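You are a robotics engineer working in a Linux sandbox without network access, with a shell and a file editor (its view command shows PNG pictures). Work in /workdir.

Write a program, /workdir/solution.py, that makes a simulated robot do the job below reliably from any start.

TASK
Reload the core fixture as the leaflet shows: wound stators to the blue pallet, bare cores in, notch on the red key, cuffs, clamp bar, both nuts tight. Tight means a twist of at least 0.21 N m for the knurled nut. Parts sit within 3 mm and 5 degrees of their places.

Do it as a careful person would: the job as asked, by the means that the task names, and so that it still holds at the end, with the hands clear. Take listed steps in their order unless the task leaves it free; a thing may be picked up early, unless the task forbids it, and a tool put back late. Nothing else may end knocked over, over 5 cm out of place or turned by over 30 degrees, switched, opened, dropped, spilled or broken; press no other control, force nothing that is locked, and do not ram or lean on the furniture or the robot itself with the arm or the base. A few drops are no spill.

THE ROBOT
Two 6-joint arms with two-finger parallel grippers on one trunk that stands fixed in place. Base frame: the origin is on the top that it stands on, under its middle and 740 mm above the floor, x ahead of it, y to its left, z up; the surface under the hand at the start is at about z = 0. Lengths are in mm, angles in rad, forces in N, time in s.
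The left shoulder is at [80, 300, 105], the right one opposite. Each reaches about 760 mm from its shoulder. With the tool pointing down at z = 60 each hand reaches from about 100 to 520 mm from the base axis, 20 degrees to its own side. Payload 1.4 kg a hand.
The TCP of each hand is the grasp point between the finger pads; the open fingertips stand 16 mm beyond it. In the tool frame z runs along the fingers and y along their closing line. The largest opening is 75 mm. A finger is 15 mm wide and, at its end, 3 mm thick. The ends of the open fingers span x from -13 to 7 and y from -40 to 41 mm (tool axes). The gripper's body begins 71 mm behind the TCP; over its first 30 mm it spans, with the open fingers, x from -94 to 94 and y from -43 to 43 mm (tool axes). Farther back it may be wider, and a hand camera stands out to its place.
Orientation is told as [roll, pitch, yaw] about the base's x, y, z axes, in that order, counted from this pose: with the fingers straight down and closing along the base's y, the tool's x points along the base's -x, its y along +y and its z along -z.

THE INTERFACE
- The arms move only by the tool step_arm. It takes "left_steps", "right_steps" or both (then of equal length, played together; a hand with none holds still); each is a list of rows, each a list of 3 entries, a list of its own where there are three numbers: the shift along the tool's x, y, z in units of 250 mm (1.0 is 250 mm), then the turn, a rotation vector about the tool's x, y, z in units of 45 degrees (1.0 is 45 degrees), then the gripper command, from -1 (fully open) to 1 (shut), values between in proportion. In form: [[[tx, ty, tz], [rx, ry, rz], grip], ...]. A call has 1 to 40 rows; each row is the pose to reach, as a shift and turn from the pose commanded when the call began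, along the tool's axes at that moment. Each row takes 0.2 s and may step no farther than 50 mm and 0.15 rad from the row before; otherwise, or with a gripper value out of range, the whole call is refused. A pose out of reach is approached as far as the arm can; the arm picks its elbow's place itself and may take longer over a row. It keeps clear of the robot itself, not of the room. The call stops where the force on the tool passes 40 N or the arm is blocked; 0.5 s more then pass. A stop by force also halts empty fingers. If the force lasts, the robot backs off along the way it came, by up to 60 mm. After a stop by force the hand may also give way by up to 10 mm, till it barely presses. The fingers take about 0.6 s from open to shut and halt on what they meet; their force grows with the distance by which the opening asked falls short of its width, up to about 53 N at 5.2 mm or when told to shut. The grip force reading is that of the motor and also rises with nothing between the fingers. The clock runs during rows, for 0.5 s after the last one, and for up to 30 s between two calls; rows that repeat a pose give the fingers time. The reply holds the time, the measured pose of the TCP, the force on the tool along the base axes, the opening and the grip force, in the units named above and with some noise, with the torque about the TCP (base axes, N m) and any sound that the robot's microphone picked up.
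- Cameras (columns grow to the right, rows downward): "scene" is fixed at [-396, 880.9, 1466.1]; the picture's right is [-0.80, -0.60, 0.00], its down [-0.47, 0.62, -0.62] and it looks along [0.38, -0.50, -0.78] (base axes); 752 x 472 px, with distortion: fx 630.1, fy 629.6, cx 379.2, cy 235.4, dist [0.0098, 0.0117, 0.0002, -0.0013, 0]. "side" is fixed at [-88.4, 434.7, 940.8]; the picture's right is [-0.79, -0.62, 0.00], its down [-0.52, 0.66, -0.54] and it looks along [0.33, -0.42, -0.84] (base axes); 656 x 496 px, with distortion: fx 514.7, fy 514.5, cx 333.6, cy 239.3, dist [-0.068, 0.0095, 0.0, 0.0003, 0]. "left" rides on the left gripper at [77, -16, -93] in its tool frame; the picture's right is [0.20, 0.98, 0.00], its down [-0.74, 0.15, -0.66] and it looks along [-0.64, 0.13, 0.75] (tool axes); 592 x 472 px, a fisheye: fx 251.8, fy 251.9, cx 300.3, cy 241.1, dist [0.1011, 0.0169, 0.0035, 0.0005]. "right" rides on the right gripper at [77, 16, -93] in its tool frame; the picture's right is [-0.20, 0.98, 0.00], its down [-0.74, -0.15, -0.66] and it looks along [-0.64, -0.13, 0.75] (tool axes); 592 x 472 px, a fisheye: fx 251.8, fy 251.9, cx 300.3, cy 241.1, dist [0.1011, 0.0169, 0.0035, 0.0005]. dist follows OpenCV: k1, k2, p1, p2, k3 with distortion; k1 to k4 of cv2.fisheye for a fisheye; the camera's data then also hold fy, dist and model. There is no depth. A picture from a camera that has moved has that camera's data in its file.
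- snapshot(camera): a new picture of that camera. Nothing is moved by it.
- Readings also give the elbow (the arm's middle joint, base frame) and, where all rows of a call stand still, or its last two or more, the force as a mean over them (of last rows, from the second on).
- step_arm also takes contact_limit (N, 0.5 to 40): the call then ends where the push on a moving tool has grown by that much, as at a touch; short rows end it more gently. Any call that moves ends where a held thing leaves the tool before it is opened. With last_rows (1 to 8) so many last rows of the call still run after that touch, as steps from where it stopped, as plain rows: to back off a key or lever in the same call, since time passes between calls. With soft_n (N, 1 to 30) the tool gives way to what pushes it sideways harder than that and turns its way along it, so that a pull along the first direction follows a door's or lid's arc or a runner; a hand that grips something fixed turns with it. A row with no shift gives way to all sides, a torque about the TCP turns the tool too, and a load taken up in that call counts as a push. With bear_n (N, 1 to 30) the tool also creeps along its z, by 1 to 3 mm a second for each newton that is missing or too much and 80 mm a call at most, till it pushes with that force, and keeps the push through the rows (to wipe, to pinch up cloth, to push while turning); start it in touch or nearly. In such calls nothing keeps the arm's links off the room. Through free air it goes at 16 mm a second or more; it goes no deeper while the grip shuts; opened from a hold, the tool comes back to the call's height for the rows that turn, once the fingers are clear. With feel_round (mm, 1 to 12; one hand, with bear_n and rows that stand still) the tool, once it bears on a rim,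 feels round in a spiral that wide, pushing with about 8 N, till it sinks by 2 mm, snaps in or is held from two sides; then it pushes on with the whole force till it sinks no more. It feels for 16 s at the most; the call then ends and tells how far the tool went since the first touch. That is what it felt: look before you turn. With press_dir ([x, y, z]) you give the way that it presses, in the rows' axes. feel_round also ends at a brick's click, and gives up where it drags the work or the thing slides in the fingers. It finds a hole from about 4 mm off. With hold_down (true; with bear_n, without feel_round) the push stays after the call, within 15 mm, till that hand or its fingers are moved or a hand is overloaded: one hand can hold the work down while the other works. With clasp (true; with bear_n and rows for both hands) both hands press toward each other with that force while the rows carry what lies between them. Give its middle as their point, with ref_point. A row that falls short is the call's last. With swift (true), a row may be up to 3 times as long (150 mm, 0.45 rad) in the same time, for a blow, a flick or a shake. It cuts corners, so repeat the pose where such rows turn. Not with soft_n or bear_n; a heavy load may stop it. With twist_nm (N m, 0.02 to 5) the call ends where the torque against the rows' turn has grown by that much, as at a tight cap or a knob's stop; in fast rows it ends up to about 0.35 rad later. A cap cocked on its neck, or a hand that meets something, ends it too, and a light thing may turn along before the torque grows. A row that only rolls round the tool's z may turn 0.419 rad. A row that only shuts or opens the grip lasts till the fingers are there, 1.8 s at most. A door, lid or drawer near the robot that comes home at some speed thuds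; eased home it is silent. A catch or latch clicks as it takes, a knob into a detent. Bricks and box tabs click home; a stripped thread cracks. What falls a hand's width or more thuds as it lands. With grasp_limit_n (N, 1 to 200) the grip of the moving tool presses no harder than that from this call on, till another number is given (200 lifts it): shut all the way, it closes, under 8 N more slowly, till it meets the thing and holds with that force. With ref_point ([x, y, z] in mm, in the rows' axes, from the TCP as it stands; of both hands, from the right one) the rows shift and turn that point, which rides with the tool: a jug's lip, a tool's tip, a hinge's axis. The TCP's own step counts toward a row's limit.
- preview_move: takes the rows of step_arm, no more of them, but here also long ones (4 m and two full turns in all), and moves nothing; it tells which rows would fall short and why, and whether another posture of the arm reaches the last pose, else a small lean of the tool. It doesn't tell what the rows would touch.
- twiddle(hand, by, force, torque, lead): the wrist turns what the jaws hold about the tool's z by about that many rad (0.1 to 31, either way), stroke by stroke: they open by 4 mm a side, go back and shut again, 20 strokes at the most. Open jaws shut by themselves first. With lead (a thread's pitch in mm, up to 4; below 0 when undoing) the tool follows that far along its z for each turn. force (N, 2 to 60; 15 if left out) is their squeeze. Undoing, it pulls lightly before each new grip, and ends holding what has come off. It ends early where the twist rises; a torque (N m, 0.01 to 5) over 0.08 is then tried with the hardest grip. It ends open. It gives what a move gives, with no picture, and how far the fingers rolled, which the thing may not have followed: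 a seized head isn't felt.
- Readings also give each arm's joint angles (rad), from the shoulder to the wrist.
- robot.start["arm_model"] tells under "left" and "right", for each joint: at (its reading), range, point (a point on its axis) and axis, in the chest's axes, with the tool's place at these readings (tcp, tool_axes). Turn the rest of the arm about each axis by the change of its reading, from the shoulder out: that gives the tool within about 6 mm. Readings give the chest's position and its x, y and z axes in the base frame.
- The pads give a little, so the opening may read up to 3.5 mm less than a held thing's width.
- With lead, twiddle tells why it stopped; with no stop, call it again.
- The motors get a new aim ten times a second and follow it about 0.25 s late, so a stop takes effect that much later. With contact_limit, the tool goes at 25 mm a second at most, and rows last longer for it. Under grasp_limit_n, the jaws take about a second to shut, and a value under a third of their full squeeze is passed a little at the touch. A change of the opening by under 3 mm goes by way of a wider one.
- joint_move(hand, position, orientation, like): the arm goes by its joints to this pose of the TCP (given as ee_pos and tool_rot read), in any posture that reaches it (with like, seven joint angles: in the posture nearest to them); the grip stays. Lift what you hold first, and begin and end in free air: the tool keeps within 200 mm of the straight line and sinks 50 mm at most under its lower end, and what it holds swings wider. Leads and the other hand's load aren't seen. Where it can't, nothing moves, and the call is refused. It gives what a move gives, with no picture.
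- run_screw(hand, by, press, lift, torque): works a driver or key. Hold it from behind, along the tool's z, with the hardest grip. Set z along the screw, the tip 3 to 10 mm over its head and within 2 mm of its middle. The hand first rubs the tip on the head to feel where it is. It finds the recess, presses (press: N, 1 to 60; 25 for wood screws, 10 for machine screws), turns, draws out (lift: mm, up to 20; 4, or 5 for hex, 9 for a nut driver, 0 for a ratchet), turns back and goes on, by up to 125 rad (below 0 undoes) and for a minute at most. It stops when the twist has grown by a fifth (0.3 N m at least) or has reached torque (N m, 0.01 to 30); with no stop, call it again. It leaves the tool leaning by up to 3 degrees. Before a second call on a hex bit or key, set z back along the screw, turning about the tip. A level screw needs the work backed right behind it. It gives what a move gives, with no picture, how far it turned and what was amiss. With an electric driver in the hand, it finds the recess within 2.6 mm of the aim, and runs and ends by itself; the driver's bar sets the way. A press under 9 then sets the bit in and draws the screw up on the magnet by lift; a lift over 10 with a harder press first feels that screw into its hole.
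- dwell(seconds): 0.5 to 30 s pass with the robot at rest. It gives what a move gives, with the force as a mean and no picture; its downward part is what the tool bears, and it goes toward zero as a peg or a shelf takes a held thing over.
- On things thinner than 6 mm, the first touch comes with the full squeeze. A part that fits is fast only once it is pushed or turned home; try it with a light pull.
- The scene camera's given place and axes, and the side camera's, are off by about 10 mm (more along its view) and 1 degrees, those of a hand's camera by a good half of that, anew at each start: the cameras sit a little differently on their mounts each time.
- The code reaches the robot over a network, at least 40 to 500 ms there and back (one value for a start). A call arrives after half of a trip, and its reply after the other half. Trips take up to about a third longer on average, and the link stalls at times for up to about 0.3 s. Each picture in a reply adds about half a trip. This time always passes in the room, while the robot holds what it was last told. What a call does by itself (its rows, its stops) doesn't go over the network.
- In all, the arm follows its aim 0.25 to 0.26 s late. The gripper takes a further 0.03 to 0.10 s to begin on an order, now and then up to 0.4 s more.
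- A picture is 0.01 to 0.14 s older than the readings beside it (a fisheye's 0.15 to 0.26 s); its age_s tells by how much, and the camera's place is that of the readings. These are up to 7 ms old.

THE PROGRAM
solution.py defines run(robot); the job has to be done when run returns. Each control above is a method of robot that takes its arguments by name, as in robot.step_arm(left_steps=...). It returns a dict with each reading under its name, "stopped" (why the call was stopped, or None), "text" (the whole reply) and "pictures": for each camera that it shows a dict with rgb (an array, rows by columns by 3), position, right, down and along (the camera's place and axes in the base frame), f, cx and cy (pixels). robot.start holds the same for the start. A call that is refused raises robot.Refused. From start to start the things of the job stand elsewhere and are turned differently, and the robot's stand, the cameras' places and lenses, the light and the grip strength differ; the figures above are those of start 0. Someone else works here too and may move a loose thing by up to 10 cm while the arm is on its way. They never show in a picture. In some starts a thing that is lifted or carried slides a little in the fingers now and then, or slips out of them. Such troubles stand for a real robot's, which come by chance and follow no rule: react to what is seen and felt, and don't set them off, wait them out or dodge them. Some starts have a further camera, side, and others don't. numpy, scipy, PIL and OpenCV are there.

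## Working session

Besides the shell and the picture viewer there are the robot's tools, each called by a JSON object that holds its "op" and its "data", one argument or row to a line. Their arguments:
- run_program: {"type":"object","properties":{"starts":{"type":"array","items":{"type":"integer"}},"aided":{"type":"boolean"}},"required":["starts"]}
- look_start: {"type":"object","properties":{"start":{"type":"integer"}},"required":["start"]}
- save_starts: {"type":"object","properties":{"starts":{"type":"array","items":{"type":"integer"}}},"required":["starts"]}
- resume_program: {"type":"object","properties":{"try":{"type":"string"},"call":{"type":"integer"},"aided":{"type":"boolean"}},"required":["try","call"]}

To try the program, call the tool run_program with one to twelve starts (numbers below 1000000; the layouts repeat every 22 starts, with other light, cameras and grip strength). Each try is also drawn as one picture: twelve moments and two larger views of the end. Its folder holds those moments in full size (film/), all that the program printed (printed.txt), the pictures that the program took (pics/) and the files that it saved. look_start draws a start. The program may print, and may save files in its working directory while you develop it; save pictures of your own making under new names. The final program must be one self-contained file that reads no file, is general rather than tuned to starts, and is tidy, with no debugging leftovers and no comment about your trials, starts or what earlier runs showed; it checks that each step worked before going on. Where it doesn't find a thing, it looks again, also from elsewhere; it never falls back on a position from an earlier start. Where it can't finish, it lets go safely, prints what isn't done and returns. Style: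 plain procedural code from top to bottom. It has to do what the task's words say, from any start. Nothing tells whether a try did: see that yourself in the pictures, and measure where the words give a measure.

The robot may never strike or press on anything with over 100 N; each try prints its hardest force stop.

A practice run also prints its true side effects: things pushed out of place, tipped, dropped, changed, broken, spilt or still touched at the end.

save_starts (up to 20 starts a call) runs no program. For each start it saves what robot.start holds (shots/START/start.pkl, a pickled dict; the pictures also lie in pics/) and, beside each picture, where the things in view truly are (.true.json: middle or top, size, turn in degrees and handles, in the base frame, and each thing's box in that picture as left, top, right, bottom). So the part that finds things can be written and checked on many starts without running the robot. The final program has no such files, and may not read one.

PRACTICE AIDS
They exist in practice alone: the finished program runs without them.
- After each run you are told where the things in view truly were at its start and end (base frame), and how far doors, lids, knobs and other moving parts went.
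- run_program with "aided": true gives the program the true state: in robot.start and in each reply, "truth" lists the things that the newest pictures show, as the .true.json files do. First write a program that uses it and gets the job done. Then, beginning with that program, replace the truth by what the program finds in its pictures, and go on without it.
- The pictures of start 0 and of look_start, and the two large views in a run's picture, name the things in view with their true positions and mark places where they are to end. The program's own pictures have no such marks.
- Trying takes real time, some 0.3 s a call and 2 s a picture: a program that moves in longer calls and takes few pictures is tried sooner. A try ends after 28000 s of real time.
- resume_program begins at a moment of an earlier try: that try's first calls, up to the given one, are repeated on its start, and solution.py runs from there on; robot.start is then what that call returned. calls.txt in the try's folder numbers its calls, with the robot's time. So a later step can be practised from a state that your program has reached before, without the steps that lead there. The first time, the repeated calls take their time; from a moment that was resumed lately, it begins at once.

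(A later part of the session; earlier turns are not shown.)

```bash
cd /workdir; cat src/f_*.py; cat src/b_*.py
```

```text
# ---------------------------------------------------------------- moving the arms

FRICTION = np.array([0.004, 0.008, 0.014, 0.0105, 0.0095, 0.011])
FRICTION_BY_REACH = np.array([0, 2.8, 0, 6, 15, 0]) * 1e-5
STIFFNESS = np.array([80, 80, 80, 10, 10, 10]) * 1000.0
TUCKED = np.array([0.0, -0.1, 1.65, 1.3, np.pi / 2, 0.0])
PARKED = TUCKED - [0.8, 0, 0, 0, 0, 0]
arms = {}


def note_readings(reply):
    for hand in HANDS:
        rot = Rotation.from_euler("xyz", reply[hand + "_tool_rot"]).as_matrix() @ TOOL_DOWN
        arms[hand].update(joints=chain_angles(hand, (np.array(reply[hand + "_ee_pos"]), rot)),
                          width=reply[hand + "_gripper_width"])


def reset_arms(robot):
    """An arm's aim is its commanded joint angles, its way how each joint moved last, from -1 to 1."""
    for hand in HANDS:
        arms[hand] = dict(way=np.zeros(6), opening=75, part=None, hold=None, adrift=True, blocked=[])
    note_readings(robot.start)
    for arm in arms.values():
        arm["aim"] = arm["joints"]


def load_of(hand):
    return SHAPES[arms[hand]["part"]["kind"]]["weight"] if arms[hand]["part"] else 0.0


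def true_joints(hand):
    return corrected(hand, arms[hand]["joints"], arms[hand]["way"], load_of(hand))


def tool_pose(hand):
    return forward(hand, true_joints(hand))[0]


def sag(hand, q):
    """What the joints have to be told beyond their place to bear the held part."""
    return jacobian(hand, q, np.zeros(3))[2] * load_of(hand) / STIFFNESS


def friction(hand, q):
    """What the joints have to be told beyond their place to move at all."""
    return FRICTION + FRICTION_BY_REACH * abs(jacobian(hand, q, GRIPPER_MIDDLE)[2])


def joint_room(hand, q):
    """How far the joints are from their limits and the elbow from being straight."""
    q = q - arm_numbers(hand, OFFSET)
    room = np.minimum(q - JOINT_LOW, JOINT_HIGH - q).min(-1)
    return np.nan_to_num(np.minimum(room, q[..., 2] - 0.45), nan=-1.0)


def body_room(hand, q):
    """How far the gripper is from where the robot stops it short of its own body."""
    mirror, (tool, points, axes) = np.array([1, -SIDE[hand], 1]), chain(hand, q - arm_numbers(hand, OFFSET))
    balls, shoulder, elbow = carry(tool, GUARD_BALLS[:, :3] * mirror), points[..., 1:2, :], points[..., 2:3, :]
    upper_arm = shoulder, elbow - 28 * cross(axes[..., 1:2, :], unit(elbow - shoulder)), 45
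    gaps = []
    for start, end, radius in [(rod[:3] * mirror, rod[3:6] * mirror, rod[6]) for rod in GUARD_RODS] + [upper_arm]:
        share = np.clip(((balls - start) * (end - start)).sum(-1) / norm(end - start)**2, 0, 1)
        gaps.append(norm(balls - start - share[..., None] * (end - start)) - GUARD_BALLS[:, 3] - radius)
    return np.nan_to_num(np.min(gaps, (0, -1)), nan=-99)


def back_off(robot, hand):
    """Shifts a gripper that was stopped short of the robot's own body a little away from it."""
    arm, (position, rot) = arms[hand], tool_pose(hand)
    shifts = 15 * unit(np.mgrid[-1:2, -1:2, 0:2].reshape(3, -1).T + 0.1 * UP)
    rooms = body_room(hand, inverse(hand, (position + shifts, np.tile(rot, (len(shifts), 1, 1)))))
    for shift in shifts[np.argsort(-rooms)[:10:2]]:
        row = [(shift @ rot / 250).tolist(), [0, 0, 0], 1 - arm["opening"] / 37.5]
        reply = robot.step_arm(**{hand + "_steps": [row]})
        note_readings(reply)
        if "out of reach" not in reply["text"]:
            break


def command(robot, hand, aims, pace=30):
    """Plays joint aims in rows no longer than the pace. Gives the reply, or None if the arm was stopped."""
    arm, rows = arms[hand], []
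    for start, end in zip([arm["aim"]] + aims, aims):
        (places, rots), _, _ = chain(hand, np.linspace(start, end, 9))
        swing = norm(to_vector(rots[1:] @ np.swapaxes(rots[:-1], 1, 2))).max()
        stride = norm(np.diff(places, axis=0)).max()
        rows += list(np.linspace(start, end, 2 + int(8 * max(stride / pace, swing / 0.14)))[1:])
    rows.append(rows[-1])
    for chunk in np.array_split(rows, 1 + len(rows) // 40):
        shifts, rots = compose(invert(chain(hand, arm["aim"])[0]), chain(hand, chunk)[0])
        steps = [[shift.tolist(), spin.tolist(), float(1 - arm["opening"] / 37.5)]
                 for shift, spin in zip(shifts / 250, to_vector(rots) / (np.pi / 4))]
        reply = robot.step_arm(**{hand + "_steps": steps})
        note_readings(reply)
        arm["aim"] = chunk[-1]
        if reply["stopped"] or "out of reach" in reply["text"]:
            if "would meet" in reply["text"]:
                back_off(robot, hand)
            arm["blocked"].append(aims[-1])
            for halted in arms.values() if reply["stopped"] else [arm]:
                halted.update(aim=halted["joints"], adrift=True)
            return None
    return reply


def aims_for(hand, route):
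    """Joint aims that make up for the joints' errors, their friction and the load along a route."""
    arm, aims = arms[hand], []
    for start, end in zip([true_joints(hand)] + route, route):
        arm["way"] = np.clip(arm["way"] + (end - start) / 0.004, -1, 1)
        error = joint_error(hand, end, arm["way"], load_of(hand))
        aims.append(end - error + friction(hand, end) * arm["way"] + sag(hand, end))
    return aims


def follow(robot, hand, route, pace=30):
    return None if np.isnan(route).any() else command(robot, hand, aims_for(hand, route), pace)


def wrist_step(hand, hold, goal):
    """The turns of the shoulder and the wrist that bring a held thing to a goal's place and heading."""
    now = compose(tool_pose(hand), hold)
    error = np.r_[goal[0] - now[0], 100 * to_vector(goal[1] @ now[1].T)[2]]
    gains = jacobian(hand, true_joints(hand), hold[0])[[0, 1, 2, 5]] * [0, 1, 0, 1, 1, 1] * [[1], [1], [1], [100]]
    return np.linalg.solve(gains.T @ gains + 100 * np.eye(6), gains.T @ error)


def steer(robot, hand, hold, goal, least):
    """Corrects what is left after a move. The light joints do it, each if it is off by more than its least."""
    arm, push = arms[hand], np.full(6, 0.85)
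    for _ in range(5):
        step, before = wrist_step(hand, hold, goal), arm["joints"]
        step[abs(step) < least] = 0
        if not step.any():
            return True
        arm["way"] = np.clip(arm["way"] + step / 0.004, -1, 1)
        beyond = np.sign(step) * push * friction(hand, before) + sag(hand, before)
        if not command(robot, hand, [before + step + beyond]):
            return False
        push = np.where(abs(arm["joints"] - before) < 0.3 * abs(step), push + 0.2, 0.85)
    return True


def set_opening(robot, hand, opening):
    arms[hand]["opening"] = opening
    command(robot, hand, [arms[hand]["aim"]] * 3)
    return arms[hand]["width"]


def regain_aim(robot, hand):
    """After a stop the commanded pose is known only roughly. This sets it anew, in free air."""
    arm = arms[hand]
    position, rot = chain(hand, arm["aim"])[0]
    try:
        note_readings(robot.joint_move(hand=hand, position=position.tolist(),
                                       orientation=Rotation.from_matrix(rot @ TOOL_DOWN).as_euler("xyz").tolist()))
        arm["adrift"] = False
    except robot.Refused:
        pass


def lifted(hand, q, height):
    """Joint angles with the tool higher, and leaning outward as far as the arm needs for that."""
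    (position, rot), _, axes = forward(hand, q)
    leans, upward = np.arange(0, 0.9, 0.02)[:, None], unit(UP - rot[2, 1] * rot[:, 1])
    options = np.vstack([inverse(hand, (position + height * upward, from_vector(-leans * axes[1]) @ rot)), q])
    return options[np.argmax(np.minimum(joint_room(hand, options), min(0.06, joint_room(hand, q))))]


def gripper_points(hand, width):
    """Points on the fingers, on the way of their tips as they shut, on the gripper's body, the camera and the wrist."""
    finger = []
    for z in (16, 9, 0, -13, -26, -39, -52):
        back = z - 19
        finger += [(x, np.interp(z, (-52, -13, 16), (24, 7, 2)), z) for x in np.linspace(back, 8, 2 - back // 14)]
        finger.append((back, 0, z))
    body = [(x, y, z) for x, z in ((-94, -58), (-62, -58), (-26, -66), (8, -66), (-94, -101)) for y in (-43, 0, 43)]
    camera = [(x, y - 16 * SIDE[hand], z) for x, z in ((40, -95), (65, -82), (88, -82), (108, -100), (108, -125))
              for y in (-20, 0, 20)]
    wrist = [circle(42, z, WRIST[0], spacing=99)[::2, :3] for z in (-130, -180, -240)]
    finger += [(x, y, 16) for x in (-3, 8) for y in (-3, -6)]
    return np.vstack([finger_points(np.array(finger), sign, width) for sign in (1, -1)] + [body, camera] + wrist)


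def crowding(hand, route, points, solids):
    """A cost for the length of a route and for how near the points on the tool come to things."""
    steps = np.vstack([np.linspace(a, b, 2 + int(abs(b - a) @ [12, 12, 10, 7, 5, 4]))[1:]
                       for a, b in zip(route, route[1:])])
    places = carry(forward(hand, steps)[0], points)
    gaps = np.minimum(nearest(places, solids, 30), places[..., 2] - 25 * (room_at(places) < 15)).min(1)
    return (np.maximum(24 - np.minimum(gaps, body_room(hand, steps) + 8), 0)**2).sum() / 20 + len(steps) / 5


def travel(robot, hand, goal, opening=None):
    """Takes the arm to these joint angles over whatever is in between."""
    arm = arms[hand]
    if arm["adrift"]:
        regain_aim(robot, hand)
    start, arm["opening"] = true_joints(hand), arm["opening"] if opening is None else opening
    points, solids = gripper_points(hand, max(arm["width"], arm["opening"])), all_solids()
    if arm["part"]:
        points = np.vstack([points, carry(arm["hold"], hull_points(arm["part"]["kind"]))])
    routes = [[start, goal]]
    for height, tuck in ((30, 0), (60, 0), (95, 0), (40, 0.35), (80, 0.35), (40, 0.7), (80, 0.7), (60, 1)):
        first, last = lifted(hand, start, height), lifted(hand, goal, height)
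        inner = [q + tuck * (TUCKED - q) * [0, 1, 1, 1, 1, 0] for q in (first, last)]
        routes.append([start, first, *inner[:2 * bool(tuck)], last, goal])
    return follow(robot, hand, min(routes, key=lambda route: crowding(hand, route, points, solids))[1:])


def park(robot, hand):
    if abs(true_joints(hand)[:4] - PARKED[:4]).max() > 0.15:
        travel(robot, hand, PARKED)


def take_turn(robot, hand, goal, opening):
    """Has the other arm make way, then takes this one to the joint angles."""
    park(robot, HANDS[1 - HANDS.index(hand)])
    return travel(robot, hand, goal, opening)


def rise(robot, hand, height):
    q = true_joints(hand)
    return follow(robot, hand, [lifted(hand, q, share * height) for share in (0.3, 0.6, 1)], 12)


def take_view(robot, hand):
    arm = arms[hand]
    view = make_view(robot.snapshot(camera=hand)["pictures"][hand])
    view.update(hand=hand, joints=arm["joints"], way=arm["way"], load=load_of(hand), width=arm["width"])
    return view


def look(robot, hand):
    """A new view from a hand's camera, which also keeps the arm's calibration true."""
    arm, view = arms[hand], take_view(robot, hand)
    mask_gripper(view, mount_pose(hand))
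    add_colours(view, world[hand])
    held = solids_of(arm["part"]["kind"], compose(tool_pose(hand), arm["hold"])) if arm["part"] else NO_SOLIDS
    lying = [solids_of(part["kind"], part["pose"]) for part in world["parts"] if not part["hand"]]
    localise(view, np.vstack([held] + lying))
    for part in world["parts"]:
        if part["seat"]:
            part["pose"] = seat_pose(part["seat"])
    return view


# The survey's tool poses for the right arm: bearing and distance from its foot, height, roll, sideways lean.
SURVEY = [(-0.5, 270, 200, -1.9, 0.4), (0.0, 350, 230, -1.9, 0.4), (0.55, 300, 210, -1.9, 0.4),
          (1.0, 270, 200, -1.9, 0.4), (1.1, 250, 200, 1.9, -0.4), (0.5, 330, 230, 1.9, -0.4),
          (-0.15, 370, 230, 1.9, -0.4), (-0.7, 330, 230, 1.9, -0.4)]


def survey(robot, shift):
    """Views of the whole bench from high up, by one arm after the other. All bearings are shifted by an angle."""
    views = []
    reset_belief()
    for hand in HANDS:
        arms[hand]["opening"] = 75
        follow(robot, hand, [lifted(hand, true_joints(hand), 70)])
        regain_aim(robot, hand)
        follow(robot, hand, [PARKED])
    for hand in HANDS:
        mirror = -SIDE[hand]
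        for bearing, distance, height, roll, lean in SURVEY:
            swing = turn(2, mirror * (bearing + shift))
            pose = (swing @ [distance, 0, height] + [60, -300 * mirror, 0],
                    swing @ turn(1, -0.3) @ turn(0, mirror * lean) @ turn(2, mirror * roll) @ TOOL_DOWN)
            follow(robot, hand, [inverse(hand, pose)], 40)
            views.append(take_view(robot, hand))
        follow(robot, hand, [PARKED], 40)
    return views


# ---------------------------------------------------------------- shapes

def circle(radius, z, x=0.0, y=0.0, spacing=3.5):
    """Points on a level circle, each with its tangent."""
    angle = np.linspace(0, 2 * np.pi, max(12, 2 * int(np.pi * radius / spacing)), endpoint=False)
    cos, sin, zero = np.cos(angle), np.sin(angle), 0 * angle
    return np.stack([x + radius * cos, y + radius * sin, z + zero, -sin, cos, zero], 1)


def path(corners, spacing=6.0):
    """Points along a chain of straight lines, each with its tangent."""
    rows = []
    for a, b in zip(np.array(corners[:-1], float), np.array(corners[1:], float)):
        count = max(2, int(norm(b - a) / spacing))
        rows += [[*(a + (b - a) * (k + 0.5) / count), *unit(b - a)] for k in range(count)]
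    return np.array(rows)


def rectangle(half_x, half_y, z, spacing=6.0):
    return path([(half_x * i, half_y * j, z) for i, j in ((1, 1), (-1, 1), (-1, -1), (1, -1), (1, 1))], spacing)


def tube(outer, low, high, inner=0.0, x=0.0, y=0.0):
    """A solid as its middle, its half sizes and its outer and inner radius."""
    return [x, y, (low + high) / 2, 0, 0, (high - low) / 2, outer, inner]


def box(half_x, half_y, low, high, x=0.0, y=0.0):
    return [x, y, (low + high) / 2, half_x, half_y, (high - low) / 2, 0, 0]


NO_SOLIDS = np.zeros((0, 17))
NESTS = np.array([[0.0, y, 0.0] for y in (-126, -42, 42, 126)])
STUDS = np.array([[0.0, y, 0.0] for y in (-84, 84)])
POCKETS = np.array([[x, y, 0.0] for x in (39, -39) for y in (-39, 39)])

SHAPES = {
    "fixture": dict(
        edges=np.vstack([circle(r, z, y=y) for _, y, _ in NESTS for r, z in ((35.75, 37.6), (25.6, 10), (25.6, 28.9))]
                        + [rectangle(45, 174.7, 10)]),
        probes=np.vstack([circle(35.75, 37.6, y=y, spacing=16) for _, y, _ in NESTS] + [rectangle(45, 174.7, 10, 45)]),
        solids=[box(45, 175, 0, 10)]
        + [tube(*size, y=y) for _, y, _ in NESTS for size in ((32, 10, 30, 25.6), (35.75, 30, 38, 28.5))]
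        + [tube(*size, y=y) for _, y, _ in STUDS for size in ((6, 10, 60), (4, 60, 82))]),
    "pallet": dict(
        edges=np.vstack([circle(r, z, x, y, 5) for x, y, _ in POCKETS
                         for r, z in ((31.85, 27.4), (26.3, 19.6), (25.8, 7.7))] + [rectangle(80.1, 80.1, 5.8)]),
        probes=np.vstack([circle(31.85, 27.4, x, y, 16) for x, y, _ in POCKETS] + [rectangle(80.1, 80.1, 5.8, 16)]),
        solids=[box(80, 80, 0, 8)]
        + [tube(*size, x, y) for x, y, _ in POCKETS for size in ((32, 8, 20, 26), (32, 20, 28, 29))]),
    "leaflet": dict(
        probes=path([(0, 210, 200), (0, 210, 0), (0, -210, 0), (0, -210, 200)], 14),
        solids=[box(65, 212, 0, 300, x=63)]),
    "tray": dict(
        probes=rectangle(84, 84, 7, 12),
        solids=[box(87.5, 87.5, 0, 4.5)] + [solid for side in (-85.5, 85.5)
                                            for solid in (box(2, 87.5, 0, 14, x=side), box(87.5, 2, 0, 14, y=side))]),
    "bar": dict(
        edges=np.vstack([circle(11.5, 8, y=y) for _, y, _ in NESTS] + [circle(4.5, 8, y=y) for _, y, _ in STUDS]
                        + [rectangle(22, 160, 8, 4), circle(9.5, 32)]),
        probes=np.vstack([circle(11.5, 8, y=y, spacing=9) for _, y, _ in NESTS] + [rectangle(22, 160, 8, 20)]),
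        solids=[box(22, 160, 0, 8), tube(9.5, 8, 32)], colour="brass", level=8, rest=0),
    "stator": dict(
        rings=[(28, 12.5), (28, -12.5), (14.2, -12.5)], walls=[(28, -12.5, 12.5)],
        solids=[tube(28, -12.5, 12.5, 14.2), tube(24.5, 12.5, 23.5, 15.5), tube(24.5, -24, -12.5, 15.5)],
        painted=slice(1, 3), colour="copper", level=38, rest=24, tilts=(0, np.pi / 2)),
    "core": dict(
        rings=[(28, 12.5), (24, 12.5), (14.2, 12.5), (28, -12.5)], walls=[(28, -12.5, 12.5)],
        solids=[tube(28, -12.5, 12.5, 14.2)],
        painted=slice(0), colour=None, level=26, rest=12.5, tilts=(0, np.pi / 2)),
    "cuff": dict(
        rings=[(25.8, 8), (11.5, 7.5), (26, -1.5), (11.5, -8.5), (13.8, -8.5)], walls=[(26, -1.5, 8)],
        solids=[tube(26, -1.5, 8.5, 11.5), tube(13.8, -8.5, -1.5, 11.5)],
        painted=slice(1), colour="cream", level=16, rest=8.5, tilts=(0, np.pi / 2, np.pi)),
    "nut": dict(
        rings=[(13.1, 9), (4.1, 9), (13.6, -1.7), (8, -9), (4.1, -9)], walls=[(13.8, -1.7, 8.5)],
        solids=[tube(13.8, -1.7, 9, 4), tube(8, -9, -1.7, 4)],
        painted=slice(2), colour="brass", level=16, rest=9, tilts=(0, 0.86, np.pi / 2, np.pi)),
}

# For each kind of part: the height of the grip on it, its width there, the fingers' opening for it,
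# its weight, in how many of 36 turns it looks alike, how deep it enters its seat, and its seats.
for name, row in {"stator": (5, 56, 70, 2.5, 36, 9, "pallet", POCKETS + 34.2 * UP),
                  "core": (5, 56, 70, 2.5, 1, 7, "fixture", NESTS + 42.3 * UP),
                  "cuff": (6.5, 52, 66, 0.2, 36, 6, "fixture", NESTS + 56.8 * UP),
                  "bar": (20, 22, 42, 2.0, 2, 16, "fixture", np.array([66 * UP])),
                  "nut": (6, 28, 44, 0.4, 36, 8, "fixture", STUDS + 83 * UP)}.items():
    SHAPES[name].update(zip(("grip", "width", "opening", "weight", "alike", "entry", "stand", "seats"), row))

# How each kind is worked into its seat: the radius of the circles, the lean, the swing about the vertical,
# the height over its seat that it is told to reach, and the height under which it counts as in.
for name, row in {"stator": (7, 0.08, 0, -3, 4), "core": (7, 0.08, 0.06, -3, 3), "cuff": (7, 0.1, 0, -3, 4.3),
                  "bar": (6, 0, 0.025, -3, 5), "nut": (4, 0, 0, 3, 12)}.items():
    SHAPES[name].update(zip(("circle", "lean", "swing", "depth", "home"), row))

# The camera pole between the arms, and each arm's foot with its plate.
ROBOT_SOLIDS = [tube(58, 0, 75), tube(36, 75, 130), tube(22, 130, 900)] + [
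    solid for y in (-300, 300) for solid in (tube(42, 0, 150, x=60, y=y), box(37, 101, 0, 6, 60, y))]

# The robot keeps these balls on the right gripper (middle, radius) clear of these rods (ends, radius).
GUARD_BALLS = np.array([(x, sign * y, z, r) for sign in (1, -1) for x, y, z, r in
                        ((-1, 38, 3, 14), (-33, 41, -30, 17), (-6, 46, -57, 24), (-75, 46, -64, 23))]
                       + [(85, 19, -112, 18), (-50, 0, -135, 50), (-60, 0, -225, 45)], float)
GUARD_RODS = np.array([(0, 0, 0, -40, 0, 600, 18), (5, 0, 30, -8, 0, 65, 45)]
                      + [rod for y in (-300, 300)
                         for rod in ((55, y, 36, 60, y, 90, 58), (60, y - 72, 36, 60, y + 72, 36, 41))], float)

# A finger as (x, distance out from its pad, z) in the tool frame: its tip part, then its root part.
FINGER_PARTS = (np.array([(9.6, 0, 14.5), (9.6, 2, 14.5), (-1.4, 0, 14.5), (-1.4, 2, 14.5),
                          (9.6, 0, -14.5), (9.6, 7, -14.5), (-29.4, 0, -14.5), (-29.4, 4, -14.5)]),
                np.array([(9.6, 0, -14.5), (9.6, 7, -14.5), (-29.4, 0, -14.5), (-29.4, 4, -14.5), (9.6, 0, -63.5),
                          (9.6, 24, -53.5), (9.6, 24, -63.5), (-68.4, 0, -53.5), (-68.4, 20, -57.5)]))
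# The edges by which the camera's place on the gripper is found, for the finger on its side and the other.
BOTH_EDGES = [[(8.6, 0.3, 14.2), (8.6, 2, 14.2)], [(-16.4, 0, -0.6), (-35.3, 1.3, -21.6), (-54.3, 2.8, -41.3)]]
FINGER_EDGES = (BOTH_EDGES + [[(9.2, 2.1, 13.4), (9.5, 6.9, -14.7), (9.6, 22.9, -53.9)]],
                BOTH_EDGES + [[(9.9, 1, 13.2), (10, 5.8, -14.5), (10, 19.4, -47.6)],
                              [(9, 21.8, -49.6), (8.5, 22.5, -63.6)]])
```

```bash
cd /workdir/w; cat ed.py; cat wrap.py; cat dropx.py; cat build.py; cat tr.sh odd.sh dx.sh; ls ../runs | tail -20
```

```text
def sub(p,a,b,n=1):
    p='/workdir/src/'+p if '/' not in p else p
    s=open(p).read(); assert s.count(a)>=1,(p,a); open(p,'w').write(s.replace(a,b) if n==0 else s.replace(a,b,n))
def between(p,a,b,new):
    p='/workdir/src/'+p if '/' not in p else p
    s=open(p).read(); i=s.index(a); j=s.index(b,i) if b else len(s); open(p,'w').write(s[:i]+new+s[j:])
"""dev wrapper: logs calls, views and states of sol.py"""
import pickle, time, traceback, copy, numpy as np, cv2
np.set_printoptions(precision=1,suppress=True,linewidth=200)
cv2.setNumThreads(1)
class Log:
    def __init__(s,robot,sol,n0=0):
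        s.robot,s.sol,s.n=robot,sol,n0; s.start=robot.start; s.Refused=robot.Refused; s.f=open('log.pk','wb'); s.t=open('trace.txt','w'); s.t0=time.time(); s.depth=0; s.cap=n0+800; s.truth=s.last=None
    def put(s,*a): pickle.dump(a,s.f); s.f.flush()
    def say(s,*a): print('[%d]'%s.n,*a,file=s.t,flush=True)
    def __getattr__(s,name):
        def call(**k):
            if s.n>=s.cap: raise RuntimeError('call cap')
            try: r=getattr(s.robot,name)(**k)
            except s.Refused as e: s.say('REFUSED',name,e); s.put('refused',s.n,name,k,str(e)); raise
            s.n+=1; d={a:b for a,b in r.items() if a not in('pictures','truth')}
            if name=='snapshot': d['pictures']={c:dict(p,rgb=np.array(p['rgb'])) for c,p in r['pictures'].items()}
            s.last=s.last if name=='snapshot' else r; s.truth=r.get('truth'); d['truth']=s.truth and [t for t in s.truth if any(w in str(t.get('name')) for w in ('core','stator','cuff','knurled','clamp','pallet'))]
            s.put('call',s.n,name,k,d)
            if r.get('stopped'): s.say('STOPPED',name,r['stopped'])
            extra=[l for l in r['text'].split('\n') if l and not l.startswith(('left','right','clock','chest')) and name!='snapshot']
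            if extra: s.say(name,' | '.join(extra)[:400])
            return r
        return call
def instrument(L):
    S=L.sol
    def state(room=False): return dict(belief=S.belief,arms=S.arms,world={k:v for k,v in S.world.items() if room or k!='room'})
    def hook(name,after=None,before=None):
        f=getattr(S,name)
        def g(*a,**k):
            b=before(*a,**k) if before else None
            r=f(*a,**k)
            if after: after(r,b,*a,**k)
            return r
        setattr(S,name,g)
    def P(p): return '%s t%.0f y%.0f'%(p[0],np.degrees(S.tilt_of(p)),np.degrees(S.heading_of(p)))
    L.tracks=[]
    NAMES=dict(stator='small wound stator',core='small bare core',cuff='nylon cuff',bar='clamp bar',nut='knurled nut')
    def T(kind,at):
        c=[t for t in L.truth or [] if t['name']==NAMES[kind]]
        if not c: return ''
        t=min(c,key=lambda t:np.linalg.norm((np.array(t['centre'])-at)*[1,1,.3])); return 'T%s y%d t%d'%(np.array(t['centre']).astype(int),t['yaw'],t['tilt'])
    def rel(hand):
        a=S.arms[hand]; g=L.plan; now=S.compose(S.tool_pose(hand),a['hold']); goal=g['goal']
        if g['seat']: goal=(S.seat_pose(g['seat'])[0],goal[1])
        return '%s r%s'%(now[0]-goal[0],np.degrees(S.to_vector(now[1]@goal[1].T)).round().astype(int))
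    def a_cmd(r,b,robot,hand,aims,*a,**k):
        arm=S.arms[hand]; L.put('cmd',L.n,hand,b,aims,arm['joints'],arm['way'],arm['part'] and arm['part']['kind'],r is not None)
        L.reply=r
    hook('command',a_cmd,lambda robot,hand,*a,**k:(S.arms[hand]['aim'],S.arms[hand]['joints']))
    def a_look(v,b,robot,hand): L.view=v; L.put('look',L.n,hand,{k:v[k] for k in('hand','joints','way','width','load','pose','tool','fit')},state())
    hook('look',a_look)
    hook('fit_belief',lambda r,b,view,*a:view.update(fit=max([view.get('fit',(0,0,1e9)),(r['seen'],r['hits'],r['surprise'])],key=lambda f:f[1]-f[2])))
    def a_map(r,b,views):
        L.put('map',L.n,[{k:v[k] for k in('hand','joints','way','width','load')} for v in views],state(True))
        L.say('map',r,'%.0fs'%(time.time()-L.t0),'; '.join('%s%s%.2f'%(p['kind'],p['pose'][0].round(),p['score']) for p in S.world.get('parts',[])))
    hook('map_bench',a_map)
    hook('choose_move',None,lambda kind:L.put('state',L.n,kind,state()))
    def a_plan(r,b,part,*a,**k): L.plan=r; L.say('plan',part['kind'],P(part['pose']),r.get('hand'),'c%.0f'%r['cost'],'seat',r.get('seat'),'th%.1f'%np.arccos(-r['hold'][1][2,2].clip(-1,1)) if 'hold' in r else '','' if r.get('seat',1) else P(r['goal']))
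    hook('plan_part',a_plan)
    def a_find(r,b,part,view,*a,**k):
        L.put('fit',L.n,part['kind'],part['pose'],part['score'],False); L.say(' find',r,'s%.2f'%part['score'],'d',part['pose'][0]-b[0],'r',np.degrees(S.to_vector(part['pose'][1]@b[1].T)),'t%.0f'%np.degrees(S.tilt_of(part['pose'])),'loc%s'%np.round(view['fit']),T(part['kind'],part['pose'][0]))
    hook('find_again',a_find,lambda part,*a,**k:part['pose'])
    def a_hold(r,b,robot,hand,*a,**k):
        arm=S.arms[hand]; h=arm['hold']; n=L.plan['hold']; L.put('fit',L.n,arm['part']['kind'],h,arm['part']['score'],True)
        L.say(' hold','s%.2f'%arm['part']['score'],'d',h[0]-n[0],'r',np.degrees(S.to_vector(h[1]@n[1].T)),'loc%s'%np.round(L.view['fit']),'now',rel(hand))
    hook('measure_hold',a_hold)
    def b_open(robot,hand,o):
        if o==0 and not S.arms[hand]['part']:
            g=L.plan; now=S.compose(S.invert(S.tool_pose(hand)),g['part']['pose']); L.say(' shut at',now[0]-g['hold'][0])
    hook('set_opening',lambda r,b,robot,hand,o:L.say(' width %.1f'%r) if o==0 and not S.arms[hand]['part'] else 0,b_open)
    hook('pick',lambda r,b,*a:0 if r else L.say('PICK FAILED'))
    def a_wob(r,b,robot,hand,*a): L.say('  wobble',bool(r),rel(hand),'F',L.reply and np.array(L.reply[hand+'_contact_force']),'w%.1f'%S.arms[hand]['width'])
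    hook('wobble',a_wob)
    hook('track_part',lambda r,b,*a,**k:L.tracks.append(r))
    def b_seat(part,view): L.tracks.clear(); return part['pose']
    def a_seat(r,b,part,view):
        pose,sc=L.tracks[0]; d=S.difference(pose,b); L.put('fit',L.n,part['kind'],pose,sc,False)
        L.say('SEATED' if r else 'NOT SEATED',part['kind'],'s%.2f'%sc,d[:3],np.degrees(d[3:]),'loc%s'%np.round(view['fit']),T(part['kind'],b[0]))
    hook('is_seated',a_seat,b_seat)
    def a_turn(r,b,robot,hand,seat,hold,heights,headings,*a):
        if len(headings)>1 and headings[0]>headings[-1] or len(headings)==1: L.say('   turn',bool(r),'h%.1f'%np.min(heights),'by%.1f'%(headings[0]-headings[-1]),S.compose(S.tool_pose(hand),hold)[0]-S.seat_pose(seat)[0],'Tz%.2f'%L.last[hand+'_wrist_torque'][2],'w%.1f'%S.arms[hand]['width'],T('nut',S.seat_pose(seat)[0]))
    hook('turn_nut',a_turn)
    hook('start_nut',lambda r,*a:L.say(' start_nut',r))
    disc=S.discover
    def discover(kind,views):
        if len(views)==1: L.say(' discover',kind,'...')
        for p in disc(kind,views):
            if len(views)==1: L.say(' discover',kind,P(p['pose']),'s%.2f'%p['score'],T(kind,p['pose'][0])); L.put('fit',L.n,kind,p['pose'],p['score'],False)
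            yield p
    S.discover=discover
    def a_exam(r,b,p,views): L.put('fit',L.n,p['kind'],p['pose'],p['score'],False); L.say('  examine',len(views),P(p['pose']),'s%.2f'%p['score'],T(p['kind'],p['pose'][0]))
    hook('examine',a_exam)
    hook('inspect',lambda r,b,robot,p:L.say('INSPECTED',p['kind'],r))
    hook('lead_marks',lambda r,*a:L.say('   leads %.2f'%r))
    for name in ('search_near','search_bench','make_room','set_down','spare_goal'): hook(name,None,lambda *a,name=name:L.say(name.upper()))
    hook('bring',lambda r,*a:r or L.say('BRING FAILED'))
    hook('tighten',lambda r,*a:L.say(' tighten',r))
def records(run):
    f=open(f'/workdir/runs/{run}/log.pk','rb')
    while True:
        try: yield pickle.load(f)
        except EOFError: return
def restore(S,run,n):
    room=None
    for r in records(run):
        if r[0]=='map': room=r[3]['world']['room']
        if r[0] in('state','look') and r[1]==n: st=r[-1]
    S.prepare_shapes(); S.belief.update(st['belief']); S.arms.update(st['arms']); S.world.update(st['world'])
    if room is not None: S.world['room']=room
def guarded(robot,sol,work,n0=0):
    L=Log(robot,sol,n0); instrument(L)
    try: work(L)
    except Exception: L.say(traceback.format_exc()); print('EXC',traceback.format_exc()[-300:])
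    L.put('state',L.n,'end',dict(belief=sol.belief,arms=sol.arms,world={k:v for k,v in sol.world.items() if k!='room'})); L.say('end %.0fs real %.0fs cpu'%(time.time()-L.t0,time.process_time()))
"""dev: toss parts on purpose, then let the program recover them"""
import numpy as np, sol as S
from sol import *
def toss(L,part,rng,tilt,over):
    kind=part['kind']; plan=S.approach(L,part,None)
    if not plan: return False
    hand=plan['hand']; picks=S.pick_costs(part,hand)[hand]-(20*np.minimum(abs(PITCHES),.7) if tilt>2 else 0)
    yaw,pitch=np.unravel_index(picks.argmin(),picks.shape); plan=L.plan=S.make_plan(part,hand,yaw,pitch,plan['goal'],None,0)
    S.travel(L,hand,S.lifted(hand,S.joints_for(hand,part['pose'],plan['hold']),HOVER)); S.find_again(part,S.look(L,hand))
    if not S.pick(L,plan): return False
    return let_fall(L,hand,rng,tilt,over)
def let_fall(L,hand,rng,tilt,over):
    part=arms[hand]['part']; kind=part['kind']; hold=arms[hand]['hold']; c=hold[1][1]; sq=turn(2,np.arctan2(c[0],c[1])); n=30000
    if over: at=carry(S.stand_pose('fixture'),rng.uniform(-1,1,(n,3))*[45,170,0])+(rng.uniform(105,125) +20*(kind=='stator'))*UP
    else: at=rng.choice(np.array([s for s in S.free_spots(part,part['pose'][0]) if abs(s[1])<430]),n)+rng.uniform(50,190,(n,1))*UP
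    t=rng.choice([-1,1],n)*rng.uniform(0,3,n); poses=at,turn(2,rng.uniform(0,7,n))@turn(1,t)@sq; tools=compose(poses,invert(hold)); q=S.inverse(hand,tools)
    k=S.joint_room(hand,q)>.15; q,t,at=q[k],t[k],at[k]; tools=tools[0][k],tools[1][k]
    P=carry(tools,S.gripper_points(hand,70)); ok=(S.joint_room(hand,q)>.15)&(S.body_room(hand,q)>15)&(np.minimum(S.nearest(P,S.all_solids()),P[...,2]).min(1)>18)
    cost=np.where(ok,abs(abs(t)-tilt)+at[:,2]/250+.05*norm(np.nan_to_num(q)-S.true_joints(hand)),99); k=cost.argmin()
    if cost[k]<99: S.travel(L,hand,q[k])
    L.say('TOSS',kind,S.held_pose(hand)[0],'tilt %.0f'%np.degrees(tilt_of(S.held_pose(hand))))
    S.set_opening(L,hand,75); return hand
def work(L):
    S.prepare_shapes(); S.reset_arms(L); assert S.map_bench(S.survey(L))
    rng=np.random.default_rng(int(abs(S.stand_pose('fixture')[0][1])*1000))
    for kind,tilt,over in (('nut',2.8,0),('cuff',2.8,0),('core',2.8,0),('stator',2.8,0),('nut',rng.uniform(0,1.5),1),('cuff',rng.uniform(0,1),1),('core',rng.uniform(0,1),1),('stator',rng.uniform(0,1),1)):
        C=[p for p in S.loose_parts(kind) if tilt_of(p['pose'])<.6 and not p.get('used')] or [p for p in S.loose_parts(kind) if tilt_of(p['pose'])<.6]
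        if not C: continue
        part=min(C,key=lambda p:min(c.min() for c in S.pick_costs(p).values())); L.say('=====',kind,tilt,over)
        hand=toss(L,part,rng,tilt,over)
        if not hand: continue
        S.let_go(L,hand,S.held_pose(hand)); others=[p for p in S.parts_of(kind) if p is not part]; S.search_near(L,part)
        for k in range(6):
            new=[p for p in S.parts_of(kind) if not any(p is o for o in others)]
            if not new:
                if k>2 or not S.search_bench(L,kind): L.say('LOST'); break
                continue
            p=new[-1]; p['used']=True
            if p['seat'] or kind in('nut','cuff') and k and tilt_of(p['pose'])<.15 and p['inspected'] and p['pose'][0][2]<14: L.say('RECOVERED',kind,k); break
            S.move_part(L,p,S.free_seats(kind)[0] if kind in('stator','core') else None)
        else: L.say('GAVE UP',kind)
    for h in HANDS: S.park(L,h)
import glob,sys
src=''.join(open(f).read() for f in sorted(glob.glob('/workdir/src/[a-z]_*.py')))
open('/workdir/w/sol.py','w').write(src.rstrip()+'\n')
#!/bin/bash
# trace lines of run $1 between calls $2 and $3
awk -v a=$2 -v b=$3 '{n=substr($1,2)+0} n>=a && n<=b' /workdir/runs/$1/trace.txt | sed 's/; the commanded pose is now the measured one//; s/  */ /g' | cut -c1-${4:-190}
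#!/bin/bash
# unusual events of a run
for d in /workdir/runs/$1*; do echo "== $(basename $d) $(tail -1 $d/trace.txt)"; grep -E "STOPPED|FAILED|NOT SEATED|SEARCH|MAKE_ROOM|SPARE|False|REFUSED|Error|discover|leads" $d/trace.txt | sed 's/; the commanded pose is now the measured one//; s/step_arm stopped in //' | cut -c1-${2:-150}; done
#!/bin/bash
grep -E "=====|TOSS|LOST|RECOV|GAVE|discover|find |SEATED|FAILED|STOPPED|Error|SEARCH_B|seat None" /workdir/runs/$1/trace.txt | sed 's/; the commanded pose is now the measured one//; s/  */ /g; s/ d \[[^]]*\] r \[[^]]*\]//; s/ loc\[[^]]*\]//; s/find True/f/' | cut -c1-${2:-130}
026_start340
026_start341
026_start344
026_start345
026_start350
026_start351
027_start311
028_start311
029_start354
029_start355
029_start356
029_start359
029_start360
029_start364
029_start365
029_start368
029_start369
029_start370
029_start371
029_start375
```

```bash
cd /workdir/w; ./tr.sh 029_start371 0 140 200; cat devsol.py
```

```text
[40] map True 220s stator[143. 94. 25.]0.62; stator[283. -49. 32.]0.58; stator[293. 125. 30.]0.54; stator[ 426. -107. 27.]0.46; core[193. 571. 13.]0.68; core[ 87. 492. 12.]0.63; core[164. 340. 12.]0.6
[40] plan stator [143.4 93.7 25.3] t0 y70 right c4 seat ('stator', 2) th0.0 
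[42] leads 0.51
[42] find True s0.57 d [ 0.2 -0.1 -0.9] r [-0. -0. -0.] t0 loc[286. 187. 2.] T[161 94 25] y-78 t0
[42] plan stator [143.6 93.6 24.4] t0 y70 right c-1 seat ('stator', 2) th0.0 
[44] shut at [ 0.8 -1. 0.2]
[45] width 55.1
[47] STOPPED step_arm stopped in row 22 (right hand): the held thing left the tool
[47] step_arm stopped in row 22 (right hand): the held thing left the tool
[47] BRING FAILED
[49] SEARCH_NEAR
[52] discover stator ...
[52] discover stator [ 254.3 -155.1 45.7] t52 y-39 s0.72 T[ 276 -152 45] y85 t129
[54] leads 0.05
[54] examine 1 [ 254.7 -154.9 43.8] t128 y-39 s0.55 T[ 276 -152 45] y85 t129
[58] leads 0.05
[58] examine 2 [ 255.3 -155.6 45.1] t129 y-39 s0.59 T[ 276 -152 45] y85 t129
[61] leads 0.04
[61] examine 3 [ 255.5 -155.5 45.8] t130 y-40 s0.57 T[ 276 -152 45] y85 t129
[61] INSPECTED stator True
[61] plan stator [283.1 -48.6 32. ] t17 y28 right c5 seat ('stator', 1) th0.0 
[63] leads 0.74
[63] find True s0.55 d [-0.8 -0.5 -2. ] r [-0.4 1.8 0.3] t19 loc[468. 291. 4.] T[302 -46 31] y138 t17
[63] plan stator [282.3 -49.1 30. ] t19 y29 right c1 seat ('stator', 1) th0.0 
[65] shut at [-0.8 -0.6 -0.9]
[66] width 55.4
[69] hold s0.64 d [-0.4 0.4 -2.3] r [-0. -2.8 -0. ] loc[409. 236. 1.] now [-0.7 0.9 32.6] r[ 1 -3 0]
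[72] wobble True [ 1.3 1.2 11.6] r[ 0 -1 0] F [-2.9 -1.5 6.1] w55.4
[76] hold s0.61 d [-0.2 0.5 -2.6] r [ 0.2 -3.2 -0. ] loc[417. 238. 3.] now [ 0. -1.3 32.3] r[0 0 0]
[79] wobble True [-1.3 2.9 11.9] r[ 2 0 -1] F [-2.5 -2.4 5.2] w55.4
[83] hold s0.65 d [-0.2 0.4 -2.9] r [ 0.2 -5.3 -0.1] loc[408. 238. 4.] now [-0.1 -2.7 31.4] r[ 0 -2 0]
[86] wobble True [0.2 1.2 2. ] r[0 0 0] F [4.4 3. 1.9] w55.4
[89] SEATED stator s0.57 [ 1. 0.7 -0.4] [-0.2 -2.1 0. ] loc[502. 319. 1.] T[ 319 -116 35] y172 t0
[89] plan stator [ 255.5 -155.5 45.8] t130 y-40 right c35 seat None th2.2 [ 430. -420. 28.4] t86 y-31
[91] find True s0.69 d [-0.3 0.4 0. ] r [ 0.2 -0. -0.2] t130 loc[277. 139. 2.] T[ 276 -152 45] y85 t129
[91] plan stator [ 255.2 -155.1 45.8] t130 y-40 right c30 seat None th2.2 [ 430. -420. 28.4] t86 y-31
[98] shut at [-0.3 3.5 1.4]
[99] width 55.3
[100] STOPPED step_arm stopped in row 8 (right hand): the held thing left the tool
[100] step_arm stopped in row 8 (right hand): the held thing left the tool
[103] find True s0.57 d [ 1.8 2.1 -7.2] r [-21.6 -6.4 10. ] t151 loc[299. 173. 0.] T[ 275 -150 46] y90 t152
[103] PICK FAILED
[103] plan stator [ 426.5 -106.8 26.7] t0 y157 right c5 seat ('stator', 0) th0.0 
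[106] leads 0.82
[106] find True s0.41 d [ 1.3 1.6 -1.4] r [-0. 0. 0.] t0 loc[44. 31. 0.] T[ 446 -102 25] y-164 t0
[106] plan stator [ 427.8 -105.3 25.3] t0 y157 right c1 seat ('stator', 0) th0.0 
[110] shut at [ 0.1 1.1 -0.4]
[111] width 55.4
[114] hold s0.59 d [ 0.2 0.2 -1.2] r [-0.5 1.3 0. ] loc[134. 56. 1.] now [-0. -1.1 32.1] r[1 0 0]
[117] wobble True [0.1 0.5 0.8] r[0 0 0] F [-2.5 -0.2 -0.5] w55.4
[120] SEATED stator s0.60 [0.5 0.5 1.2] [-1.4 -0.7 -0. ] loc[144. 72. 0.] T[ 319 -194 35] y148 t0
[120] plan stator [293.5 124.8 30.4] t16 y34 right c7 seat ('stator', 2) th0.3 
[122] leads 0.69
[122] find True s0.54 d [-2.1 1.4 -1.5] r [ 2.1 -1.4 -0.6] t15 loc[430. 279. 2.] T[310 128 30] y129 t15
[122] plan stator [291.4 126.3 28.9] t15 y33 right c3 seat ('stator', 2) th0.2 
[128] shut at [ 0.6 -0.9 -2.4]
[129] width 55.3
[133] hold s0.62 d [-0. 0.2 0.7] r [-0. 0.7 -0. ] loc[165. 86. 0.] now [-1.5 -1.4 26.7] r[0 0 0]
[136] wobble True [-0.9 0.7 1.8] r[0 0 0] F [-3.8 -1.7 2.4] w55.3
[139] SEATED stator s0.67 [-0.7 -0.6 1.1] [-1.5 0.6 0. ] loc[180. 95. 0.] T[ 240 -194 35] y-131 t0
import os, sys, shutil
os.environ['OPENBLAS_NUM_THREADS']='1'
sys.path.insert(0,'/workdir/w')
import sol, wrap
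def run(robot):
    shutil.copy('/workdir/w/sol.py','sol_used.txt')
    wrap.guarded(robot,sol,sol.run)
```

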